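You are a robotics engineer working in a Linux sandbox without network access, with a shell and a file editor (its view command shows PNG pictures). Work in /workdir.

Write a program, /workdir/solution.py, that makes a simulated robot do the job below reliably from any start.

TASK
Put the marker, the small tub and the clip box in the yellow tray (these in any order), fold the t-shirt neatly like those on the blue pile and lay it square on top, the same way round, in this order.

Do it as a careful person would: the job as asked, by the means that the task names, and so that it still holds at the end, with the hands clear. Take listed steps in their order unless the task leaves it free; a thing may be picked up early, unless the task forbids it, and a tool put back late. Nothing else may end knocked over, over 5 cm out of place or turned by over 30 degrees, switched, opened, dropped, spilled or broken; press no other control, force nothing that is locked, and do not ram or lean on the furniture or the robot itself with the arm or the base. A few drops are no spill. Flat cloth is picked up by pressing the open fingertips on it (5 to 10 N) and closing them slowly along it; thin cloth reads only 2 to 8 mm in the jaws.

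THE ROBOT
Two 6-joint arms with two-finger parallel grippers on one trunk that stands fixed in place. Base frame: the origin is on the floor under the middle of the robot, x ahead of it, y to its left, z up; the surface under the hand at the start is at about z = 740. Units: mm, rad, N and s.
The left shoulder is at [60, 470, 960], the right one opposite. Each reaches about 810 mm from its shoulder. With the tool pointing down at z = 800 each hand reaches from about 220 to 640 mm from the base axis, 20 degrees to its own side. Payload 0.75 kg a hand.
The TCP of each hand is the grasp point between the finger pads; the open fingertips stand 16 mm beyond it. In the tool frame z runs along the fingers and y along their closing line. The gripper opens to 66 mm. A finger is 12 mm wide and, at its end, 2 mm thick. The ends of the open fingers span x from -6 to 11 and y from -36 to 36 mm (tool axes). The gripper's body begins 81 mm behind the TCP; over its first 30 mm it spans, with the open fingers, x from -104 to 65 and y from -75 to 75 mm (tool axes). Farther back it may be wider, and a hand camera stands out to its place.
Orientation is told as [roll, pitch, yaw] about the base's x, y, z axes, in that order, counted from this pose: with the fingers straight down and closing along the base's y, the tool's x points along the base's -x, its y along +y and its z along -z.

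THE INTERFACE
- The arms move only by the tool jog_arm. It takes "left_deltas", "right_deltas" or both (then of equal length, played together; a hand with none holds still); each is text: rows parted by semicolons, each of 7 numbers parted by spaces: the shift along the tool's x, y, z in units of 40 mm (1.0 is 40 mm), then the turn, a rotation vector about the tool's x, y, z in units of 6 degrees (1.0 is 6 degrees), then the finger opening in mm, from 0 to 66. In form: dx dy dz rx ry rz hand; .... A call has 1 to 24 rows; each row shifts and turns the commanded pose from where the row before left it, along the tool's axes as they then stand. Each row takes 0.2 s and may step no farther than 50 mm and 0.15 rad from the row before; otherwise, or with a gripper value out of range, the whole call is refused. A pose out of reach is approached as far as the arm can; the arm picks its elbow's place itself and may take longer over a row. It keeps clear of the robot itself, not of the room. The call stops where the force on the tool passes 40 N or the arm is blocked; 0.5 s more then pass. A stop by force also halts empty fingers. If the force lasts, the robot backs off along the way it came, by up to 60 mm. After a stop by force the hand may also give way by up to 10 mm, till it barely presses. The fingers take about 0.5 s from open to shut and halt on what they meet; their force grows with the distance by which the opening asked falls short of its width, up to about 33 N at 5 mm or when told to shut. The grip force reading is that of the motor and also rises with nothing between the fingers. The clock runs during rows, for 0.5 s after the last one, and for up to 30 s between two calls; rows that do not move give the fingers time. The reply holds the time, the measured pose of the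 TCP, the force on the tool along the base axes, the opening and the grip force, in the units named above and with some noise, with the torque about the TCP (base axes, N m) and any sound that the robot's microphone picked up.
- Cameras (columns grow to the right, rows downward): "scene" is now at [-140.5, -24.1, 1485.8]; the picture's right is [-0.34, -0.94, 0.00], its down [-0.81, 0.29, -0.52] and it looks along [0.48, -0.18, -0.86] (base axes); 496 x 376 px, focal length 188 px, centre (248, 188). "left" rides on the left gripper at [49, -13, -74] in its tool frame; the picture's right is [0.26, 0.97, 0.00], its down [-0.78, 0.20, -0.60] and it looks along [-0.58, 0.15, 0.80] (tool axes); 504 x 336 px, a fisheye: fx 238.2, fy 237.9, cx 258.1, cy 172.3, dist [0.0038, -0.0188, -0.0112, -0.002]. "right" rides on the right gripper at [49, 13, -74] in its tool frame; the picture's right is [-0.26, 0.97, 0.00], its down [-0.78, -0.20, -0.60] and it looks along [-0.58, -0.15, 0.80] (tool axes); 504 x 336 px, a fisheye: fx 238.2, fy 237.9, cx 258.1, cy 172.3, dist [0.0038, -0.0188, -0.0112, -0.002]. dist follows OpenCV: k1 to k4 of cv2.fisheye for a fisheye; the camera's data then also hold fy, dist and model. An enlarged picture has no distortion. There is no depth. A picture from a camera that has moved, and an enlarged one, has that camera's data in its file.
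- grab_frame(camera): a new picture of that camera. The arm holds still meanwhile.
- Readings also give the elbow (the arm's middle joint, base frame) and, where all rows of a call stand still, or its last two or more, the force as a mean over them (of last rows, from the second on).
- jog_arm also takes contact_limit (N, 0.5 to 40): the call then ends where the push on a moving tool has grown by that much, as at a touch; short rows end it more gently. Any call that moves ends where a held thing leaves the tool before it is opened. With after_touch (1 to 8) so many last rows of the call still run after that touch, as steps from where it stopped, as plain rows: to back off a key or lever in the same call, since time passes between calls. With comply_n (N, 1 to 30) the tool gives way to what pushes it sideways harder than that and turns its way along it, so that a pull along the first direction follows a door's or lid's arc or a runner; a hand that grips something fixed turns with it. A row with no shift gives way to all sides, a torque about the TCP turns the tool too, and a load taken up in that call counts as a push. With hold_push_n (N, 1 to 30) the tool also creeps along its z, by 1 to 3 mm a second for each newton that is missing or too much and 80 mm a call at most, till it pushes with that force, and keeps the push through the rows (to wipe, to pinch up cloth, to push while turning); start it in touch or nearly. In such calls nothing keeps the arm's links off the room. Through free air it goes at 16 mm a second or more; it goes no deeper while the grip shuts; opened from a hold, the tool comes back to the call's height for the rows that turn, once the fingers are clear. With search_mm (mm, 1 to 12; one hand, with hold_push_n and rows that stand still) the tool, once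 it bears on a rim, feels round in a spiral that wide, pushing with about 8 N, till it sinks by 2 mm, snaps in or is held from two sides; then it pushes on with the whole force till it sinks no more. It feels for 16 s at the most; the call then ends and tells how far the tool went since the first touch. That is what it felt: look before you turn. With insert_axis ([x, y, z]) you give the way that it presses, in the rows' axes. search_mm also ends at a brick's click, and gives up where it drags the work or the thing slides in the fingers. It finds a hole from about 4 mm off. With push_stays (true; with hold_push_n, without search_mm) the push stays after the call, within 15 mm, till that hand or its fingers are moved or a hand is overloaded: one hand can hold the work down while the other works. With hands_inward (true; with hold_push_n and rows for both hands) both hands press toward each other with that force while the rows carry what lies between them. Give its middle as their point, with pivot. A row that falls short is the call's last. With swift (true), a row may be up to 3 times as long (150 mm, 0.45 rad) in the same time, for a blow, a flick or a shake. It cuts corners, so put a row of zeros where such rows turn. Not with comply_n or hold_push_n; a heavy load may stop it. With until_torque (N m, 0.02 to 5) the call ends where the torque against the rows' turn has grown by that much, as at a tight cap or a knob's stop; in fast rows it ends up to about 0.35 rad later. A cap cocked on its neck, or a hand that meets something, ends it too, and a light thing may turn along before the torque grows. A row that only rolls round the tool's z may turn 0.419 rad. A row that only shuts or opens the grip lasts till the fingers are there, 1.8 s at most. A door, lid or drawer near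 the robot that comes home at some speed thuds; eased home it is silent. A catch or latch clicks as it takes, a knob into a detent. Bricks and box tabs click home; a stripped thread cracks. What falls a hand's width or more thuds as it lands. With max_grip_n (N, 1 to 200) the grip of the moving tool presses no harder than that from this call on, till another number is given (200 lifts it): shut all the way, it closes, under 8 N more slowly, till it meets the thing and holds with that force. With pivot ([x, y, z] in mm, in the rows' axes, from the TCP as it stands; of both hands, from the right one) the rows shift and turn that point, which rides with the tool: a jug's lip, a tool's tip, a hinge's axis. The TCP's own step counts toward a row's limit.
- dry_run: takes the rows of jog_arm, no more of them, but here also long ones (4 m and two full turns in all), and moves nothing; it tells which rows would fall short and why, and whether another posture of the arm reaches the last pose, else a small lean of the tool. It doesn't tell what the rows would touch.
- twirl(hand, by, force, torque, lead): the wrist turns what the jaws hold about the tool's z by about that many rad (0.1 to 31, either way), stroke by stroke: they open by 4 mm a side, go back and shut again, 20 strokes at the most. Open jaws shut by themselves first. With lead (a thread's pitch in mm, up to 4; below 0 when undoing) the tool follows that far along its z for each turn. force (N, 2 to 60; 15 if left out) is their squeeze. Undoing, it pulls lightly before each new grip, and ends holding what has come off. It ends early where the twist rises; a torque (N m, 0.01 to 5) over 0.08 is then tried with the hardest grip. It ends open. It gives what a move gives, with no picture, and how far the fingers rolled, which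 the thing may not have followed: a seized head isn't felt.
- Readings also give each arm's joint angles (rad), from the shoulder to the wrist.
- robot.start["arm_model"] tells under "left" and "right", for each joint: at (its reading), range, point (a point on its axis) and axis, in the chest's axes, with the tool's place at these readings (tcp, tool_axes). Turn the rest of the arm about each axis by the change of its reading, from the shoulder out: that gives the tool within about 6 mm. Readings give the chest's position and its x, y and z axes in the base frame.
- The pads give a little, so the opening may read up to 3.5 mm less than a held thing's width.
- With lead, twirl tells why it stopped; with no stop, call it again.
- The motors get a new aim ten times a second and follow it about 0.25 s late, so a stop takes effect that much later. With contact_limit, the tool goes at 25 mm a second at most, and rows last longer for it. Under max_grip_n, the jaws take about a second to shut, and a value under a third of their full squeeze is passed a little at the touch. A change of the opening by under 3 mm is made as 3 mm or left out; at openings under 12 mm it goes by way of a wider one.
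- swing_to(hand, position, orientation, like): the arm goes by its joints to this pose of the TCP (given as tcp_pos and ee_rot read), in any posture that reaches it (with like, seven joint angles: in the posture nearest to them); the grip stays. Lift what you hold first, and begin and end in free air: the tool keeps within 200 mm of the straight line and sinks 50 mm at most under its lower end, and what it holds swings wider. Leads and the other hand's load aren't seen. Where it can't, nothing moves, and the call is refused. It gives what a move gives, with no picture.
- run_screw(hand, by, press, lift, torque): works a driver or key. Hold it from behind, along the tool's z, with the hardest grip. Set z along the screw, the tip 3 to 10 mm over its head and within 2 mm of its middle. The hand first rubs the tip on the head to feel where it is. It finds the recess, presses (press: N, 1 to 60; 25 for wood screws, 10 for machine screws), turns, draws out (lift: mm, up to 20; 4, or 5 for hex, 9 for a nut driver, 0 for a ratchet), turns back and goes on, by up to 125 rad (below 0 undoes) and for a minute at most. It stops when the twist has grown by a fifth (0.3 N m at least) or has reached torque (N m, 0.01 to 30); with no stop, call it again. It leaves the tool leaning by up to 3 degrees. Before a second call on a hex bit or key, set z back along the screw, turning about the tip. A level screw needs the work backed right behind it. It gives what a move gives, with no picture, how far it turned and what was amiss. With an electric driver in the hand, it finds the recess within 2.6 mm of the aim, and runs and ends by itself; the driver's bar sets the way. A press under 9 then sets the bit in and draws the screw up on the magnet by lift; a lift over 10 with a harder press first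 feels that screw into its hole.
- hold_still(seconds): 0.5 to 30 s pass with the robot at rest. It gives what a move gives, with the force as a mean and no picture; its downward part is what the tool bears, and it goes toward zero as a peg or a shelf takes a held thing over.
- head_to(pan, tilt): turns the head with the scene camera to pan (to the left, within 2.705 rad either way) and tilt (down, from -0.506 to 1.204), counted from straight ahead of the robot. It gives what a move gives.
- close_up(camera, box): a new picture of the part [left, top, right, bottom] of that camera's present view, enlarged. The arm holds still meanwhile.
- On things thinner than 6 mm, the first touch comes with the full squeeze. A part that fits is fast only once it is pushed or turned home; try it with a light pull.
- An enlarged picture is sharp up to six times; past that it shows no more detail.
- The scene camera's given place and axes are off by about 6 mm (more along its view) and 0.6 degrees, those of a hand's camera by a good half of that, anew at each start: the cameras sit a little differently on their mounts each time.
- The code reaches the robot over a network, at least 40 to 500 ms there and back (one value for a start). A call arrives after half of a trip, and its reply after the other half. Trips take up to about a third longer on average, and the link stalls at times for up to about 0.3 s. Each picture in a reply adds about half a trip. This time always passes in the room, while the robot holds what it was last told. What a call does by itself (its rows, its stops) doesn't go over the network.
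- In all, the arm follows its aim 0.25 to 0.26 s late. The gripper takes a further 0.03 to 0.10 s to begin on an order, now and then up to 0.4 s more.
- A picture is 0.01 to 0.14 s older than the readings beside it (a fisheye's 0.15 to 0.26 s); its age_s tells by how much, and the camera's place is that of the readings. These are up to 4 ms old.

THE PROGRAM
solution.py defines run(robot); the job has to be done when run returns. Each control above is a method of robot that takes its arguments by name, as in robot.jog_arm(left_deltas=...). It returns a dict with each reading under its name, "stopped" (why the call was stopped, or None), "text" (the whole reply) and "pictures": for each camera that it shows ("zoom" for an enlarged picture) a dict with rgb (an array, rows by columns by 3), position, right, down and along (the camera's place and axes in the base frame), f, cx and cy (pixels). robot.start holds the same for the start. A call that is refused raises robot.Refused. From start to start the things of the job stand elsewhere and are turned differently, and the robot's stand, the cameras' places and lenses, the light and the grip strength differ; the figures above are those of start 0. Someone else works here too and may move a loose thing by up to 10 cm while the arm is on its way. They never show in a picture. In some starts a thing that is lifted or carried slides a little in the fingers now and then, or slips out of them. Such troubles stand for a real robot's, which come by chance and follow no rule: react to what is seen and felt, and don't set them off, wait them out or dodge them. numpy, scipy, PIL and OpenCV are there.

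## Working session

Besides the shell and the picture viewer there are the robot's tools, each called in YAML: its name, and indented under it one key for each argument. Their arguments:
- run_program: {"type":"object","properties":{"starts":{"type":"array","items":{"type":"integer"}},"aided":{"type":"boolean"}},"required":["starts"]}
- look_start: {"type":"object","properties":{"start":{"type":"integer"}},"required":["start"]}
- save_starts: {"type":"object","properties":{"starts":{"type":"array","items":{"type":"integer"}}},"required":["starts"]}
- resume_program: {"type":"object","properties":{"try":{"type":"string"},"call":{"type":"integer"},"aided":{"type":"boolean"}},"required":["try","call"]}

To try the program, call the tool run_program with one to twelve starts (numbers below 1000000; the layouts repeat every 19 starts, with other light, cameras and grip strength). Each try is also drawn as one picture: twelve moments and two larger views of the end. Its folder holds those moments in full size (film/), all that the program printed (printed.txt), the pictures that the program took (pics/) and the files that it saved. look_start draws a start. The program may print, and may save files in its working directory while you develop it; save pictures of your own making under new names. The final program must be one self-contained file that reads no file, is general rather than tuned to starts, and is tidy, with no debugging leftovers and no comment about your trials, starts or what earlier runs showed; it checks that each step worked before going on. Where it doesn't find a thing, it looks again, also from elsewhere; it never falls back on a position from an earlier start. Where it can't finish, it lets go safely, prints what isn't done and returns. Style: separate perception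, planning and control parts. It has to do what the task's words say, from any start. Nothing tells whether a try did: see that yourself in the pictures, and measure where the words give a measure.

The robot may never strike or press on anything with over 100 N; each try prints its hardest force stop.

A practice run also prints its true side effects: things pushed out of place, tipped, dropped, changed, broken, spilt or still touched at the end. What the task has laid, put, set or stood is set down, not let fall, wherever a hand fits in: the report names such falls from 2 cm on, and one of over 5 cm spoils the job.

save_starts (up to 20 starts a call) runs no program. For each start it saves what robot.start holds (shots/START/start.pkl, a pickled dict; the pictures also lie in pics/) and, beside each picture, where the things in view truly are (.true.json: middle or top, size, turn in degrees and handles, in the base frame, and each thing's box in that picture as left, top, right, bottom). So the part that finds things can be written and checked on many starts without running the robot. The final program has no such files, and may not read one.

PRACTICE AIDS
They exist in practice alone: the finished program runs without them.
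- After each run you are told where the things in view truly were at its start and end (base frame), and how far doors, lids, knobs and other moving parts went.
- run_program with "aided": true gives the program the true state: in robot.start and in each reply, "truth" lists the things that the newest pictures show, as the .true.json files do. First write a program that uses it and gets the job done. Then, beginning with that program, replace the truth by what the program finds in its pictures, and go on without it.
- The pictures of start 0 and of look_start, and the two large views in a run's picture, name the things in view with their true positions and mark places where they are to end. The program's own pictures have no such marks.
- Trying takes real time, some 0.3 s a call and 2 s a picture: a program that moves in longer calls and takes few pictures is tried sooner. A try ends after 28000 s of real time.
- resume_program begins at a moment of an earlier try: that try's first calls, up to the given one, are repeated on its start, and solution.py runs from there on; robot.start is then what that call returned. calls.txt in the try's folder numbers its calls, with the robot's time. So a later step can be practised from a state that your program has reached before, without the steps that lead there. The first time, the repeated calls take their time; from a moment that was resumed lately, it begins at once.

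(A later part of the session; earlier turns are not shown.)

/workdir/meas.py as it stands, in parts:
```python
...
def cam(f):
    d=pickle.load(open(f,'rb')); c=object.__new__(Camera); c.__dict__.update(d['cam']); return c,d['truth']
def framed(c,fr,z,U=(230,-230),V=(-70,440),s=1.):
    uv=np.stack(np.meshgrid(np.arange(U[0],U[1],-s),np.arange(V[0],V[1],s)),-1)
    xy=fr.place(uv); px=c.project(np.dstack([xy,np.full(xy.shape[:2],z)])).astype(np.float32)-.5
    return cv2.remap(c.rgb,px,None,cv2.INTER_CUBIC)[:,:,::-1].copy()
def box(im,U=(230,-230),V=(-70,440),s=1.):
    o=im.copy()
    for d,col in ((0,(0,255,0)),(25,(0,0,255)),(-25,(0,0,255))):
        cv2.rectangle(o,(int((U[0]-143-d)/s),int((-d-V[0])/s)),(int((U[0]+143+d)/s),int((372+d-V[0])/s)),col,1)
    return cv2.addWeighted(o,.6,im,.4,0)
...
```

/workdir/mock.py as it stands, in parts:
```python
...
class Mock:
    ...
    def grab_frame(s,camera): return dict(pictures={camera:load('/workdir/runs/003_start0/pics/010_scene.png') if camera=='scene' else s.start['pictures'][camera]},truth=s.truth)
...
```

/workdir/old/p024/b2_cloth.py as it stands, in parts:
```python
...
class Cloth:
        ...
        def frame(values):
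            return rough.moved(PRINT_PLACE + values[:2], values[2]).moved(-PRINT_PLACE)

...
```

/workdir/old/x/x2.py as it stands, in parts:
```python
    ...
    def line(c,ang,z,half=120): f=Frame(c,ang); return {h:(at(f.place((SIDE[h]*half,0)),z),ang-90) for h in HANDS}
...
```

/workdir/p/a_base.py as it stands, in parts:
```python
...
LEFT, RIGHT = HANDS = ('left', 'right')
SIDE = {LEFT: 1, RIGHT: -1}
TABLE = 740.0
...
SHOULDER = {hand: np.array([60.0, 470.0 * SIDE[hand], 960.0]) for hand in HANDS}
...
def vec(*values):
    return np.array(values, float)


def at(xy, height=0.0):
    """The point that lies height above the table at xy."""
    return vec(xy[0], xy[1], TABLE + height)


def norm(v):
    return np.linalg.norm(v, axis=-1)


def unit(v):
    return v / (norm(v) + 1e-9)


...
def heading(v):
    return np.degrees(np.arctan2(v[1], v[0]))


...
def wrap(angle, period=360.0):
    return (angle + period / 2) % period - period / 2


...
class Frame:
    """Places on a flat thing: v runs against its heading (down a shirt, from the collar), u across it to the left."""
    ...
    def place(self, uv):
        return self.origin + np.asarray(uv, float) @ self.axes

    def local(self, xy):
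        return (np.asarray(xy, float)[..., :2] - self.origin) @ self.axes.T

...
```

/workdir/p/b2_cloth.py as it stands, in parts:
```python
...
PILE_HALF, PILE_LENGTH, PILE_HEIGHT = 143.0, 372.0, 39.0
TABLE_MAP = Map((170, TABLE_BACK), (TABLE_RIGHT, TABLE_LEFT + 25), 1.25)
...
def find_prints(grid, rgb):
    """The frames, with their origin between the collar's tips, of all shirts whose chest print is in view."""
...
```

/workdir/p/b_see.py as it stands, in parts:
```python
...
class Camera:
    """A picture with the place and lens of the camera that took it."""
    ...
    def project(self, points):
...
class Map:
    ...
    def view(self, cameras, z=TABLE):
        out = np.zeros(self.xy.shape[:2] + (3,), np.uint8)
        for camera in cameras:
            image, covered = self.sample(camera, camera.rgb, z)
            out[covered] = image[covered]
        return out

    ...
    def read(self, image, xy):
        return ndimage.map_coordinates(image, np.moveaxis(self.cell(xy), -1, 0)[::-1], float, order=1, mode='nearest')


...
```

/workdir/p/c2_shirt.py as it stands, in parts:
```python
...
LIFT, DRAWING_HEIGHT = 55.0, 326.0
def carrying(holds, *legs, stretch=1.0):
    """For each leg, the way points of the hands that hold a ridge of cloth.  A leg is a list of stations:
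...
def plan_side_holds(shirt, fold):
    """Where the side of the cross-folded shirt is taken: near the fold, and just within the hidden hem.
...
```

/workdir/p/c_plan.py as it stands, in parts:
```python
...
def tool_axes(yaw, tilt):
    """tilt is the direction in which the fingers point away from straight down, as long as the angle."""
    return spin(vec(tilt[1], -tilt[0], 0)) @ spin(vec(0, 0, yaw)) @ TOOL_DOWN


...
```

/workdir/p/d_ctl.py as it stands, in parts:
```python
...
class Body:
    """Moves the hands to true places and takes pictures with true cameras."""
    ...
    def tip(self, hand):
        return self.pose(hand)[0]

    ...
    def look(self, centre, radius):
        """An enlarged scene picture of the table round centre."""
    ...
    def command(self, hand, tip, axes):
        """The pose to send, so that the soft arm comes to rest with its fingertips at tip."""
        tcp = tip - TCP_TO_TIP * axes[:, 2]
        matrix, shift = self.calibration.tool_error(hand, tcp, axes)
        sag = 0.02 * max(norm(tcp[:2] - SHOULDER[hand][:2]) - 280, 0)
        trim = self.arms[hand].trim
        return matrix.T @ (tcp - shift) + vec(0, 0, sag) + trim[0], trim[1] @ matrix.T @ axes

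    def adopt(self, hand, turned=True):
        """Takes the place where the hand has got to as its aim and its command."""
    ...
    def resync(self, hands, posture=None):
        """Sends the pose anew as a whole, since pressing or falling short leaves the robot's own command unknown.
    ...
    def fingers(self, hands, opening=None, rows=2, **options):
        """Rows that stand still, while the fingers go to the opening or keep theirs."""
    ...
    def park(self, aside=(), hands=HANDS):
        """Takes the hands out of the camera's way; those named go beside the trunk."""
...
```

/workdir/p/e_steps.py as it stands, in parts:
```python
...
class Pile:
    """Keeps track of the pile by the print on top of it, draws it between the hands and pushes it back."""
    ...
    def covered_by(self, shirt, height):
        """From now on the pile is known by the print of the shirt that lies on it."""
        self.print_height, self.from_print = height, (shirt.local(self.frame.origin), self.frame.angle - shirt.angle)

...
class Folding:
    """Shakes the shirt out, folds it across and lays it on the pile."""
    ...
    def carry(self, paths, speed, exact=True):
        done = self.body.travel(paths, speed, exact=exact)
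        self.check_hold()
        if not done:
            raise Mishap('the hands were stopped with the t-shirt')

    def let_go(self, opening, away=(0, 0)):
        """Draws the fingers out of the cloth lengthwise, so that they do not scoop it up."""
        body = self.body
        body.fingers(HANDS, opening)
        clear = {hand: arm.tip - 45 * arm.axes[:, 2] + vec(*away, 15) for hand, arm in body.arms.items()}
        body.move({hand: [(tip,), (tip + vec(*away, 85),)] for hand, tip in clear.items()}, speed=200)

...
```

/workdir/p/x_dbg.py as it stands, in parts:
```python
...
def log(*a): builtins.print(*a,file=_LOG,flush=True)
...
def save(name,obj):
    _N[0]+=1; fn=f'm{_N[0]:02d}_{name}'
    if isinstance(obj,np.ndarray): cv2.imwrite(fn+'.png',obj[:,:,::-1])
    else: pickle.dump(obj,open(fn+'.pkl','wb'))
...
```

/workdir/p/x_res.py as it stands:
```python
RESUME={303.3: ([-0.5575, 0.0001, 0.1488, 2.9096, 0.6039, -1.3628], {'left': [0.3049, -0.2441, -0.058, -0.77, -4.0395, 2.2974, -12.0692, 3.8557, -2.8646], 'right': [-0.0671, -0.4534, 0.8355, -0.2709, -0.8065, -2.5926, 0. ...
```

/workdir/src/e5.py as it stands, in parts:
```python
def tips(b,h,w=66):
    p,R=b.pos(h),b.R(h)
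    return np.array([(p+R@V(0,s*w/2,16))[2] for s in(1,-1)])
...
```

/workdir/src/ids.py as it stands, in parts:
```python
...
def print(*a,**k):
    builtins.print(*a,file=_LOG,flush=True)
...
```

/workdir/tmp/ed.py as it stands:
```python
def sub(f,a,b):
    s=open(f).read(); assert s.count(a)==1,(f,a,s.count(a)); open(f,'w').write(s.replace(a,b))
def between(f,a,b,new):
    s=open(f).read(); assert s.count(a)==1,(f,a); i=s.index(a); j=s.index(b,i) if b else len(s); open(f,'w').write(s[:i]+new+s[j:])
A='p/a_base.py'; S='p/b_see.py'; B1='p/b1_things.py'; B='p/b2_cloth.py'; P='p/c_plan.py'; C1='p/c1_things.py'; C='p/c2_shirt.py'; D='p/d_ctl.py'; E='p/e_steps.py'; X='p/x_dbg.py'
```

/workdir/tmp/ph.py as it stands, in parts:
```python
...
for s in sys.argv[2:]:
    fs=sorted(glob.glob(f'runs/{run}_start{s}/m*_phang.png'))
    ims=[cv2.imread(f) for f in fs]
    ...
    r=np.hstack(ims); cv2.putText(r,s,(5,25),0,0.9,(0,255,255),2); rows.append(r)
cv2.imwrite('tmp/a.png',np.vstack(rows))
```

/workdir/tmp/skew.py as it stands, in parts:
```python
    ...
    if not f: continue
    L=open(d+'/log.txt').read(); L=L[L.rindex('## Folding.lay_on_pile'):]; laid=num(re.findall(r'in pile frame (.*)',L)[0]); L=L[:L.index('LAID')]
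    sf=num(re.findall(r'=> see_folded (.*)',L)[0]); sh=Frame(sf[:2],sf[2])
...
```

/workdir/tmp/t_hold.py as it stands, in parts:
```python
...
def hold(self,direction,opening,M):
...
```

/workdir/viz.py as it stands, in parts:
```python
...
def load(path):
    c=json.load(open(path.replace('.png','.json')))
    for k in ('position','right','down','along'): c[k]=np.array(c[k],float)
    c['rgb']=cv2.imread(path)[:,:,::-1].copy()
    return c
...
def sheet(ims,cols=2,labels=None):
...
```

```bash
cd /workdir && for r in 012 013 014 015 018 019 020 021; do f=$(ls -d runs/${r}_* | head -1)/solution.py; echo "-- $r"; grep -n -E "\((-1[0-9][0-9]), *(1[0-9][0-9]|2[0-9][0-9]|3[0-9][0-9])\)" $f | cut -c1-230 | head -6; done; ls *.py tmp/*.py | tr '\n' ' '
```

```text
-- 012
-- 013
-- 014
-- 015
-- 018
-- 019
-- 020
621:CROSS_HOLDS = {LEFT: vec(-180, 366), RIGHT: vec(190, 350)}
675:    lay = over_pile((88, 502), (60, 470), (-143, 266), (-143, 175), (-97, 132), (10, 85), (83, 52), (113, 32))
-- 021
621:CROSS_HOLDS = {LEFT: vec(-180, 364), RIGHT: vec(190, 356)}
1425:BACK=[(-120,165),(-70,130),(15,85),(90,52),(121,32)]
1428: 'N':{RIGHT:[(88,502),(60,478),(-75,345),(-150,272),(-150,180),(-100,135),(10,85),(90,52),(121,32)],
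1429:      LEFT:[(70,502),(30,478),(-125,345),(-178,275),(-158,180),(-102,135),(10,85),(90,52),(121,32)]},
1430: 'D270':both(lambda u:[(80,470),(-50,290),(u,270),(-160,215)]+BACK,-225,-210),
1431: 'D230':both(lambda u:[(80,470),(-20,250),(u,230),(-170,200)]+BACK,-255,-230),
big.py cal0.py cal1.py cal2.py cal3.py cal4.py cal5.py cal6.py fake.py meas.py mkres.py mock.py ms.py multi.py pics.py pz.py sag.py solution.py tcl.py tmp/chroma.py tmp/cross.py tmp/dp.py tmp/ds.py tmp/e1.py tmp/e2.py tmp/e25.py tmp/e25b.py tmp/e25c.py tmp/e26.py tmp/e26b.py tmp/e27.py tmp/ed.py tmp/fin.py tmp/heap.py tmp/hem.py tmp/hemline.py tmp/lay.py tmp/lays.py tmp/m14.py tmp/m19.py tmp/m19b.py tmp/op.py tmp/ph.py tmp/pile.py tmp/pv.py tmp/pv2.py tmp/shk.py tmp/skew.py tmp/t2.py tmp/t3.py tmp/t_again.py tmp/t_cal.py tmp/t_cal2.py tmp/t_cov.py tmp/t_dp.py tmp/t_exc.py tmp/t_fr.py tmp/t_fr2.py tmp/t_fr3.py tmp/t_fr4.py tmp/t_hang.py tmp/t_hold.py tmp/t_loc.py tmp/t_p28.py tmp/t_pile.py tmp/t_pr.py tmp/t_pr2.py tmp/t_push.py tmp/t_roll.py tmp/t_see.py tmp/tab.py tmp/wid.py viz.py 
```

```bash
cd /workdir && cat tmp/fin.py; cat meas.py | head -40; for s in 62 57 65 55 64; do echo $s; grep -E "n=3 \{\} L\[ ?3.*12[0-9][0-9]\.\]" runs/027_start$s/log.txt | cut -c1-60; grep -E "^=> (find|see_folded)" runs/027_start$s/log.txt | grep -B1 see_folded | tail -2; done
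```

```text
import sys; sys.path.insert(0,'.')
from meas import *
# fin.py RUN [starts]
run=sys.argv[1]
ds=sorted(glob.glob(f'runs/{run}*'),key=lambda d:int(re.findall(r'start(\d+)',d)[0]))
if len(sys.argv)>2: ds=[d for d in ds if re.findall(r'start(\d+)',d)[0] in sys.argv[2].split(',')]
ims=[];lab=[]
for d in ds:
    s=re.findall(r'start(\d+)',d)[0]
    f=glob.glob(d+'/m*_final.pkl')
    if not f: continue
    c,T=cam(f[-1]); P=[t for t in T if t['name'].startswith('folded')]
    t=[t for t in T if t['name']=='work t-shirt'][0]
    if P:
        p=max(P,key=lambda t:t['centre'][2])
        if p['centre'][2]<760: print('only bottom')
    else:
        last=[x for x in sorted(glob.glob(d+'/m*_pile.pkl')) if x<f[-1]][-1]
        p=max([t for t in cam(last)[1] if t['name'].startswith('folded')],key=lambda t:t['centre'][2])
    fr=Frame(p['centre'][:2],p['yaw']+90); fr=Frame(fr.place((0,-186)),fr.angle)
    print(s,'top',t['top_z']-779,'corners',fr.local(t['corners']).round().tolist(),'own',fr.local(t['own_corners']).round().tolist())
    ims.append(box(framed(c,fr,792))); lab.append(s)
print(t)
cv2.imwrite('tmp/b.png',sheet(ims,4,lab))
import sys,glob,pickle,cv2,re,numpy as np
from viz import sheet
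g={'__name__':'builtins'}
for f in 'a_base b_see b1_things b2_cloth'.split(): exec(open(f'p/{f}.py').read(),g)
globals().update(g)
def cam(f):
    d=pickle.load(open(f,'rb')); c=object.__new__(Camera); c.__dict__.update(d['cam']); return c,d['truth']
def framed(c,fr,z,U=(230,-230),V=(-70,440),s=1.):
    uv=np.stack(np.meshgrid(np.arange(U[0],U[1],-s),np.arange(V[0],V[1],s)),-1)
    xy=fr.place(uv); px=c.project(np.dstack([xy,np.full(xy.shape[:2],z)])).astype(np.float32)-.5
    return cv2.remap(c.rgb,px,None,cv2.INTER_CUBIC)[:,:,::-1].copy()
def box(im,U=(230,-230),V=(-70,440),s=1.):
    o=im.copy()
    for d,col in ((0,(0,255,0)),(25,(0,0,255)),(-25,(0,0,255))):
        cv2.rectangle(o,(int((U[0]-143-d)/s),int((-d-V[0])/s)),(int((U[0]+143+d)/s),int((372+d-V[0])/s)),col,1)
    return cv2.addWeighted(o,.6,im,.4,0)
from viz import load
def zooms(d):
    cal=pickle.load(open(glob.glob(d+'/m01_cal.pkl')[0],'rb'))
    ts=[float(l.split()[1]) for l in open(d+'/calls.txt') if 'close_up' in l]
    fs=sorted(glob.glob(d+'/pics/*zoom.png'))
    assert len(ts)==len(fs),(len(ts),len(fs))
    return [(t,(lambda f=f:Camera(load(f)).remounted(cal[0]))) for t,f in zip(ts,fs)]
62
  #190 t=312.5 r=1757 n=3 {} L[ 357.  -27. 1244.] e[ 7. -1. 
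=> find F(448,-188;-21.0)
=> see_folded (F(218,242;179.4), 377.5 376 379)
57
  #188 t=295.5 r=1373 n=3 {} L[ 344.  -29. 1243.] e[ 8.  1. 
=> find F(434,-195;-22.2)
=> see_folded (F(209,234;181.1), 384.6 381 388)
65
  #200 t=271.2 r=1289 n=3 {} L[ 339.  -22. 1242.] e[ 6.  1. 
=> find F(434,-186;-20.6)
=> see_folded (F(218,250;178.7), 377.6 373 382)
55
  #206 t=338.4 r=1464 n=3 {} L[ 347.  -37. 1245.] e[ 6. -1. 
=> find F(441,-196;-19.7)
=> see_folded (F(211,232;181.1), 378.0 378 378)
64
  #182 t=243.3 r=1292 n=3 {} L[ 347.  -27. 1241.] e[ 8. -0. 
=> find F(438,-194;-22.7)
=> see_folded (F(214,251;178.2), 371.9 360 384)
```

```bash
cd /workdir && python3 mkres.py '027:62:190:((218,242,179.4),(376,379),(448,-188,-21.0))' '027:57:188:((209,234,181.1),(381,388),(434,-195,-22.2))' '027:65:200:((218,250,178.7),(373,382),(434,-186,-20.6))' '027:55:206:((211,232,181.1),(378,378),(441,-196,-19.7))' '027:64:182:((214,251,178.2),(360,384),(438,-194,-22.7))' && cat > p/x_lay.py <<'E'
def plan_var(shirt, fold, holds, pile, back, adjust):
    middle = np.mean([hold.xy for hold in holds.values()], 0)
    level, turn = shirt.local(middle)[1] - fold(0) / 2 - 14, (pile.angle - shirt.angle) % 360
    farthest = at(pile.place((-165, level + norm(holds[LEFT].xy - middle))), PILE_HEIGHT + DRAWING_HEIGHT)
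    short = np.clip(1.5 * (norm(farthest - SHOULDER[LEFT]) - 802), 0, 50)
    def over_pile(*places):
        return [(pile.place((p[0], level+(p[2] if len(p)>2 else 0))), turn, PILE_HEIGHT + p[1]) for p in places]
    legs = carrying(
        holds, [(middle + (0, 30), 10, 250), ((430, 100), 0.3 * turn, 430), ((380, 40), 0.6 * turn, 445),
                ((400, 10), 0.85 * turn, 470)] + over_pile((110, 470)),
        over_pile((-50, DRAWING_HEIGHT + 20 + short), (short - 185, DRAWING_HEIGHT + short)), *[over_pile(*b) for b in back], stretch=1.02)
    for leg in legs[1:]:
        for h in HANDS:
            leg[h]=[(tip+vec(*(np.array(adjust(h,pile.local(tip)[0],tip[2]-779,leg is legs[1])[:2])@pile.axes),adjust(h,pile.local(tip)[0],tip[2]-779,leg is legs[1])[2]),*t) for tip,*t in leg[h]]
    return legs
def base_adj(h,u,z,draw):
    if h==LEFT: return (np.interp(u,(-165,-110),(20,0)),0,0)
    return (0,0,0 if draw else np.interp(u,(15,53,90,121),(0,-3,-7,-11)))
def run(robot):
    body=Body(robot); c=RESUME[min(RESUME,key=lambda t:abs(t-robot.start['t']))]
    body.calibration.scene=np.array(c[0]); body.calibration.arm={h:np.array(v) for h,v in c[1].items()}; body.calibration.mount={h:np.array(v) for h,v in c[2].items()}
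    sh,fo,pf=c[3]; shirt=Frame(sh[:2],sh[2]); fold=np.poly1d([(fo[1]-fo[0])/300,np.mean(fo)])
    pile=Pile(body); pile.frame=pile.home=Frame(pf[:2],pf[2]); F=Folding(body,pile)
    holds=plan_side_holds(shirt,fold)
    legs=plan_var(shirt,fold,holds,pile.frame,BACK,ADJ)
    body.scene=Camera(robot.grab_frame(camera='scene')['pictures']['scene'])
    for h in HANDS:
        a=body.arms[h]; a.yaw=legs[0][h][-1][1]; body.adopt(h); a.opening=0
        a.tip,a.yaw,a.tilt=legs[0][h][-1]; a.axes=tool_axes(a.yaw,a.tilt); a.sent=body.command(h,a.tip,a.axes)
    body.resync(HANDS)
    def shot(): body.look(at(pile.frame.place((-40,100)),150),300); save('phang',LOOKS[-1]['cam']['rgb'])
    for k,leg in enumerate(legs[1:]):
        F.carry(leg,155); shot()
    F.let_go(22,10*pile.frame.axes[0]); body.park()
    height = PILE_HEIGHT + 20
    rgb = TABLE_MAP.view([body.look(at(pile.frame.origin, height), 320)], TABLE + height)
    for laid in find_prints(TABLE_MAP, rgb): pile.covered_by(laid, height)
E
cat > p/x_v.py <<'E'
BACK=[[(-160,270),(-115,225)],[(-45,165)],[(30,105)],[(90,58),(121,32)]]
ADJ=base_adj
E
cat > tmp/mkl.sh <<'E'
#!/bin/bash
cd /workdir; ./mk.sh a_base.py b_see.py b1_things.py b2_cloth.py c_plan.py c1_things.py c2_shirt.py d_ctl.py e_steps.py x_dbg.py x_res.py x_lay.py x_v.py; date
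E
chmod +x tmp/mkl.sh; tmp/mkl.sh; python3 - <<'E'
import os; os.chdir('/workdir/tmp')
g={'__name__':'builtins'}; exec(open('/workdir/solution.py').read(),g); globals().update(g)
shirt=Frame((218,242),179.4); fold=np.poly1d([0,377]); pf=Frame((448,-188),-21)
for leg in plan_var(shirt,fold,plan_side_holds(shirt,fold),pf,BACK,ADJ)[1:]:
    for a,b in zip(leg['left'],leg['right']): print(pf.local(a[0]).round(),round(a[0][2]-779),round(a[1]),a[2].round(),'|',pf.local(b[0]).round(),round(b[0][2]-779),round(b[1]),b[2].round())
    print()
E
```

```text
027:62:190:((218,242,179.4),(376,379),(448,-188,-21.0)) 312.5
027:57:188:((209,234,181.1),(381,388),(434,-195,-22.2)) 295.5
027:65:200:((218,250,178.7),(373,382),(434,-186,-20.6)) 271.2
027:55:206:((211,232,181.1),(378,378),(441,-196,-19.7)) 338.4
027:64:182:((214,251,178.2),(360,384),(438,-194,-22.7)) 243.3
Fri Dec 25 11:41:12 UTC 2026
[ 76. 147.] 439 -24 [-38. -72.] | [ 64. -98.] 439 170 [25. 53.]
[ 36. 147.] 408 -24 [-38. -72.] | [ 24. -98.] 408 173 [15. 46.]
[ -4. 147.] 377 -25 [-40. -76.] | [-16. -98.] 377 175 [ 6. 39.]
[-44. 147.] 346 -20 [-33. -79.] | [-56. -98.] 346 174 [ 1. 25.]
[-89. 147.] 339 -16 [-26. -82.] | [-101.  -98.] 339 173 [-3. 16.]
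[-125.  147.] 333 -6 [-12. -85.] | [-146.  -98.] 333 171 [-2.  5.]
[-159.  147.] 326 5 [  3. -91.] | [-191.  -98.] 326 171 [-2. -6.]

[-146.  147.] 298 0 [ -5. -91.] | [-179.  -98.] 298 171 [-6. -4.]
[-138.  147.] 270 -6 [-12. -85.] | [-166.  -98.] 270 171 [-11.  -2.]
[-124.  147.] 248 -13 [-17. -74.] | [-144.  -98.] 248 171 [-16.  -0.]
[-109.  147.] 225 -17 [-21. -68.] | [-121.  -98.] 225 171 [-16.  -0.]

[-74. 147.] 195 -21 [-25. -61.] | [-86. -98.] 195 171 [-16.  -0.]
[-39. 147.] 165 -23 [-27. -49.] | [-51. -98.] 165 172 [-14.   4.]

[ -1. 147.] 135 -25 [-30. -42.] | [-14. -98.] 135 173 [-12.   9.]
[ 36. 147.] 105 -27 [-32. -35.] | [ 24. -98.] 104 173 [-10.  13.]

[ 66. 147.] 82 -26 [-30. -31.] | [ 54. -98.] 78 174 [-8. 18.]
[ 96. 147.] 58 -25 [-28. -26.] | [ 84. -98.] 52 175 [-6. 22.]
[127. 147.] 32 -25 [-28. -26.] | [115. -98.] 22 174 [ 1. 25.]
```

resume_program:
  try: "027_start62"
  call: 190
  aided: true

```text
start 62: the program ran to its end; ended at 337 s after 17 calls; force stops 0; side effects: tee pile was pushed out of place; picture: runs/029_start62/film.png
truly, at the start (base frame, mm): marker middle [654.0, 100.0, 750.0], turned -79.0 degrees; yellow tray top [372.0, 147.0, 744.0], turned -89.0 degrees; small tub middle [512.0, 208.0, 763.0], turned -58.0 degrees; clip box middle [518.0, 118.0, 754.0], turned -90.0 degrees; work t-shirt middle [543.0, -171.0, 757.0], its own corners (two of the hem, then the upper outer ends) [[769.0, -450.0, 742.0], [291.0, -436.0, 742.0], [457.0, 14.0, 743.0], [637.0, -1.0, 741.0]], the middle of its top edge [566.0, -48.0, 776.0], 49% lying open; yellow tray middle [372.0, 147.0, 755.0], turned -89.0 degrees
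truly, at the end (base frame, mm): marker middle [767.0, 510.0, 754.0], turned -2.0 degrees; yellow tray top [771.0, 471.0, 744.0], turned 0.0 degrees; small tub middle [721.0, 441.0, 767.0], turned 18.0 degrees; clip box middle [817.0, 447.0, 758.0], turned 0.0 degrees; work t-shirt middle [446.0, -190.0, 789.0], its own corners (two of the hem, then the upper outer ends) [[582.0, -189.0, 781.0], [562.0, -285.0, 781.0], [530.0, -182.0, 780.0], [471.0, -249.0, 787.0]], the middle of its top edge [629.0, -231.0, 781.0], 30% lying open; folded blue t-shirt middle [448.0, -189.0, 769.0], turned -111.0 degrees; folded blue t-shirt middle [462.0, -182.0, 749.0], turned -114.0 degrees
```

```bash
cd /workdir; cat > tmp/rv.py <<'E'
# rv.py run:start ... -> tmp/a.png : stages + final
import sys; sys.path.insert(0,'.')
from meas import *
rows=[]
for a in sys.argv[1:]:
    run,s=a.split(':'); d=f'runs/{run}_start{s}'
    c,T=cam(glob.glob(d+'/m*_final.pkl')[0]); P=[t for t in T if t['name'].startswith('folded')]
    if not P or max(t['centre'][2] for t in P)<760:
        d0=f'runs/027_start{s}'; f=glob.glob(d0+'/m*_final.pkl')[0]
        P=[t for t in cam([x for x in sorted(glob.glob(d0+'/m*_pile.pkl')) if x<f][-1])[1] if t['name'].startswith('folded')]
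    p=max(P,key=lambda t:t['centre'][2]); t=[t for t in T if t['name']=='work t-shirt'][0]
    fr=Frame(p['centre'][:2],p['yaw']+90); fr=Frame(fr.place((0,-186)),fr.angle)
    print(a,'top',t['top_z']-779,'corners',fr.local(t['corners']).round().tolist(),'own',fr.local(t['own_corners']).round().tolist(),'neck',fr.local(t['neck']).round(),re.findall('in pile frame (.*)',open(d+'/log.txt').read()))
    ims=[cv2.imread(f) for f in sorted(glob.glob(d+'/m*_phang.png'))][-5:]
    ims=[cv2.resize(i[:, i.shape[1]//8:-i.shape[1]//8],(320,320)) for i in ims]
    ims+= [np.zeros((320,320,3),np.uint8)]*(5-len(ims))
    r=np.hstack(ims+[cv2.resize(box(framed(c,fr,792)),(289,320),interpolation=cv2.INTER_AREA)]); cv2.putText(r,a,(5,25),0,0.8,(0,255,255),2); rows.append(r)
cv2.imwrite('tmp/a.png',np.vstack(rows))
E
python3 tmp/rv.py 027:62 029:62; tail -3 runs/029_start62/log.txt | cut -c1-100
```

```text
027:62 top 32.0 corners [[-151.0, 331.0], [-141.0, 6.0], [152.0, 22.0], [132.0, 360.0]] own [[45.0, 62.0], [-45.0, 42.0], [36.0, 114.0], [-51.0, 144.0]] neck [27. -2.] ['[ 14.9 -26.2] 3.0']
029:62 top 37.0 corners [[-151.0, 333.0], [-146.0, 14.0], [148.0, 22.0], [132.0, 360.0]] own [[48.0, 61.0], [-49.0, 45.0], [36.0, 112.0], [-48.0, 143.0]] neck [26.  2.] ['[ 12.8 -23.4] 2.3']
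  #14 t=333.8 r=1030 n=5 {} L[379.  25. 916.] e[ -5.   1. -27.] a[ 2.  3. -0.] F[ 0. -1. -3.] w21.9 
  #15 t=336.4 r=1033 n=8 {'swift': True} L[343. 479. 970.] e[  3.  -1. -10.] a[-0.  2. -0.] F[6. 0. 
LAID F(648,-251;-18.7) print in pile frame [ 12.8 -23.4] 2.3
```

View /workdir/tmp/a.png

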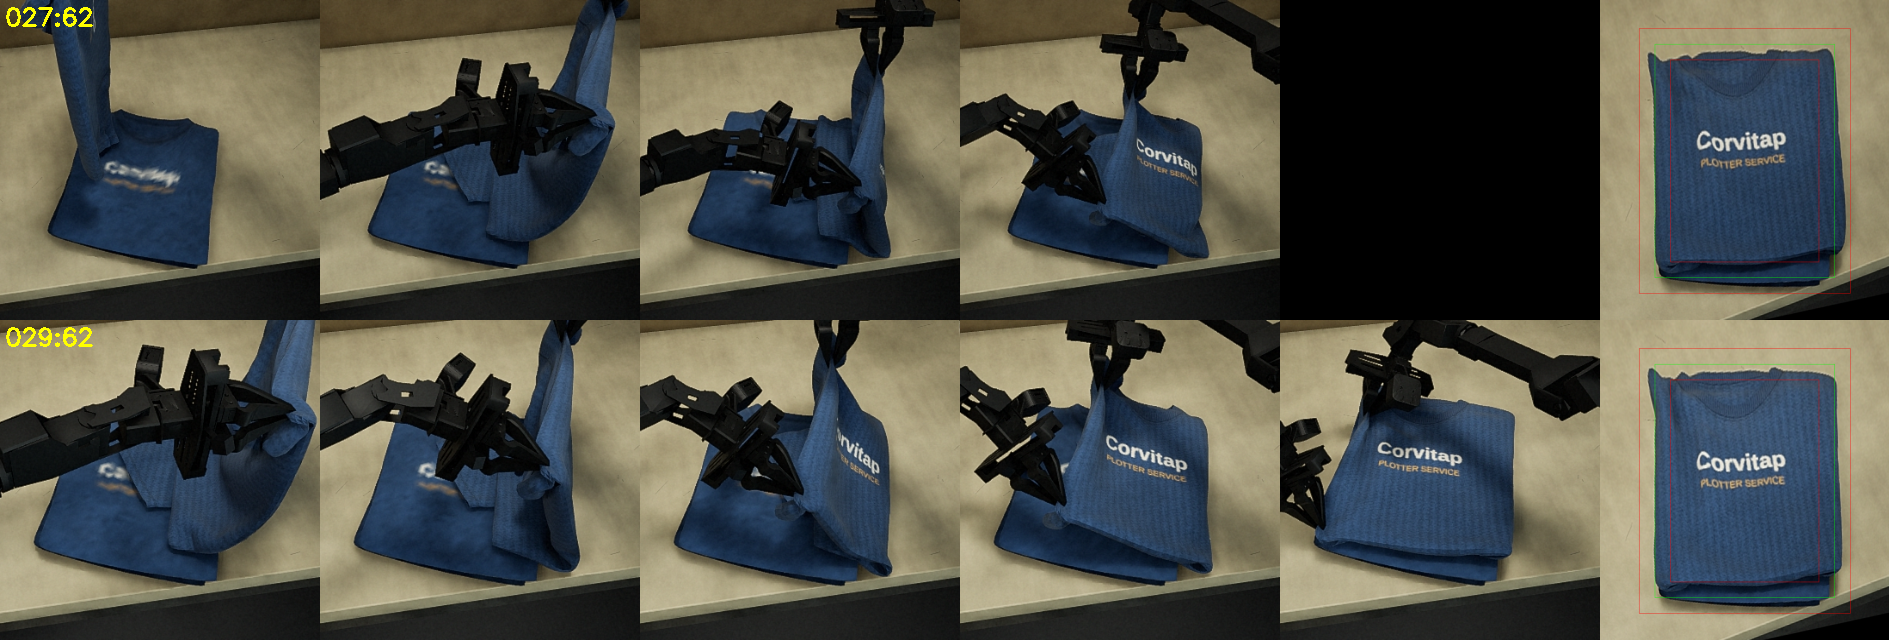

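```bash
cd /workdir && cat > p/x_v.py <<'E'
BACK=[[(-160,270),(-115,225)],[(-45,165)],[(30,105)],[(90,58),(121,32)]]
D=20
def ADJ(h,u,z,draw):
    a=np.array(base_adj(h,u,z,draw),float); s=SIDE[h]*D/2
    th=0 if draw else np.radians(np.interp(u,(-140,-45,30,121),(0,35,60,90)))
    return a+s*vec(np.sin(th),0,np.cos(th))
def PRE(body,F,legs):
    T=legs[0]; n=len(T[LEFT])
    ang=[heading(l[0]-r[0]) for l,r in zip(T[LEFT],T[RIGHT])]
    k=int(np.argmin(abs(wrap(np.array(ang)-95)))); log('k',k,n,np.round(ang))
    F.carry({h:p[k:-1][::-1] for h,p in T.items()},200); body.fingers(HANDS,rows=3)
    def shot():
        mid=(body.tip(LEFT)+body.tip(RIGHT))/2
        body.look(mid-(0,0,170),330); save('mid',dict(LOOKS[-1],tips={h:body.tip(h) for h in HANDS}))
    shot()
    up=lambda h,p:(p[0]+(0,0,SIDE[h]*D/2),*p[1:])
    F.carry({h:[up(h,p[k])] for h,p in T.items()},100); body.fingers(HANDS,rows=3); shot()
    F.carry({h:[up(h,q) for q in p[k+1:]] for h,p in T.items()},200); body.fingers(HANDS,rows=3)
E
python3 - <<'E'
exec(open('tmp/ed.py').read())
sub('p/x_lay.py',"    for k,leg in enumerate(legs[1:]):","    if 'PRE' in globals(): PRE(body,F,legs)\n    for k,leg in enumerate(legs[1:]):")
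E
tmp/mkl.sh
```

```text
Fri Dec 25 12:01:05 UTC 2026
```

resume_program:
  try: "027_start62"
  call: 190
  aided: true

```text
start 62: the program ran to its end; ended at 358 s after 25 calls; force stops 0; side effects: tee pile was pushed out of place; picture: runs/030_start62/film.png
truly, at the start (base frame, mm): marker middle [654.0, 100.0, 750.0], turned -79.0 degrees; yellow tray top [372.0, 147.0, 744.0], turned -89.0 degrees; small tub middle [512.0, 208.0, 763.0], turned -58.0 degrees; clip box middle [518.0, 118.0, 754.0], turned -90.0 degrees; work t-shirt middle [543.0, -171.0, 757.0], its own corners (two of the hem, then the upper outer ends) [[769.0, -450.0, 742.0], [291.0, -436.0, 742.0], [457.0, 14.0, 743.0], [637.0, -1.0, 741.0]], the middle of its top edge [566.0, -48.0, 776.0], 49% lying open; yellow tray middle [372.0, 147.0, 755.0], turned -89.0 degrees
truly, at the end (base frame, mm): marker middle [767.0, 510.0, 754.0], turned -2.0 degrees; small tub middle [721.0, 441.0, 767.0], turned 18.0 degrees; clip box middle [817.0, 447.0, 758.0], turned 0.0 degrees; work t-shirt middle [435.0, -187.0, 790.0], its own corners (two of the hem, then the upper outer ends) [[572.0, -197.0, 781.0], [540.0, -265.0, 781.0], [499.0, -165.0, 780.0], [458.0, -248.0, 788.0]], the middle of its top edge [618.0, -241.0, 781.0], 30% lying open; folded blue t-shirt middle [448.0, -189.0, 769.0], turned -111.0 degrees; folded blue t-shirt middle [462.0, -182.0, 749.0], turned -114.0 degrees
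```

```bash
cd /workdir; python3 tmp/rv.py 029:62 030:62; cat > tmp/mid.py <<'E'
import sys; sys.path.insert(0,'.')
from meas import *
def plane_view(c,tips,s=1.25):
    L,R=tips['left'],tips['right']; mid=(L+R)/2; a=unit((L-R)*(1,1,0))
    v,dn=np.meshgrid(np.arange(260,-300,-s),np.arange(-40,480,s))
    P=mid+v[...,None]*a+dn[...,None]*vec(0,0,-1)
    px=c.project(P).astype(np.float32)-.5
    return cv2.remap(c.rgb,px,None,cv2.INTER_CUBIC)
if __name__=='__main__':
    ims=[];lab=[]
    for d in sorted(glob.glob(f'runs/{sys.argv[1]}*'),key=lambda d:int(re.findall(r'start(\d+)',d)[0])):
        for f in sorted(glob.glob(d+'/m*_mid.pkl')):
            c,T=cam(f); tips=pickle.load(open(f,'rb'))['tips']
            im=plane_view(c,tips)[:,:,::-1].copy()
            for x in (-118,118): cv2.line(im,(int((260-x)/1.25),0),(int((260-x)/1.25),500),(0,255,255),1)
            ims.append(im); lab.append(d[-2:])
            if len(sys.argv)>2: ims.append(cv2.resize(c.rgb[:,:,::-1],im.shape[1::-1])); lab.append('')
    cv2.imwrite('tmp/b.png',sheet(ims,4,lab))
E
python3 tmp/mid.py 030 raw; grep -E "^k|n=3" runs/030_start62/log.txt | cut -c1-200
```

```text
029:62 top 37.0 corners [[-151.0, 333.0], [-146.0, 14.0], [148.0, 22.0], [132.0, 360.0]] own [[48.0, 61.0], [-49.0, 45.0], [36.0, 112.0], [-48.0, 143.0]] neck [26.  2.] ['[ 12.8 -23.4] 2.3']
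030:62 top 39.0 corners [[-152.0, 354.0], [-146.0, 29.0], [133.0, 24.0], [145.0, 356.0]] own [[37.0, 67.0], [-38.0, 73.0], [41.0, 147.0], [-51.0, 156.0]] neck [12.  9.] ['[ -7.3 -16.5] -2.5']
k 12 19 [ -1.   2.   4.   7.  14.  22.  29.  37.  44.  56.  68.  80.  92. 106. 119. 132. 140. 148. 156.]
  #4 t=321.9 r=56 n=3 {} L[ 376.  160. 1183.] e[ 1. -2. -2.] a[0. 1. 0.] F[ 1. -1.  2.] w4.5 R[ 389.  -77. 1169.] e[  4.   5. -16.] a[-2.  2.  0.] F[ 0.  1. -3.] w5.7 
  #7 t=325.2 r=70 n=3 {} L[ 376.  159. 1193.] e[ 1. -2. -2.] a[ 0.  0. -0.] F[-4.  4. -6.] w4.5 R[ 390.  -76. 1157.] e[  5.   5. -18.] a[-2.  2.  0.] F[5. 6. 4.] w5.7 
  #10 t=332.1 r=104 n=3 {} L[ 360.  -23. 1255.] e[ 9.  3. -4.] a[1. 1. 0.] F[-4.  5. -5.] w4.2 R[ 571. -120. 1234.] e[-2.  5. -5.] a[-1.  1.  1.] F[-10.  -2.  -4.] w5.4 
```

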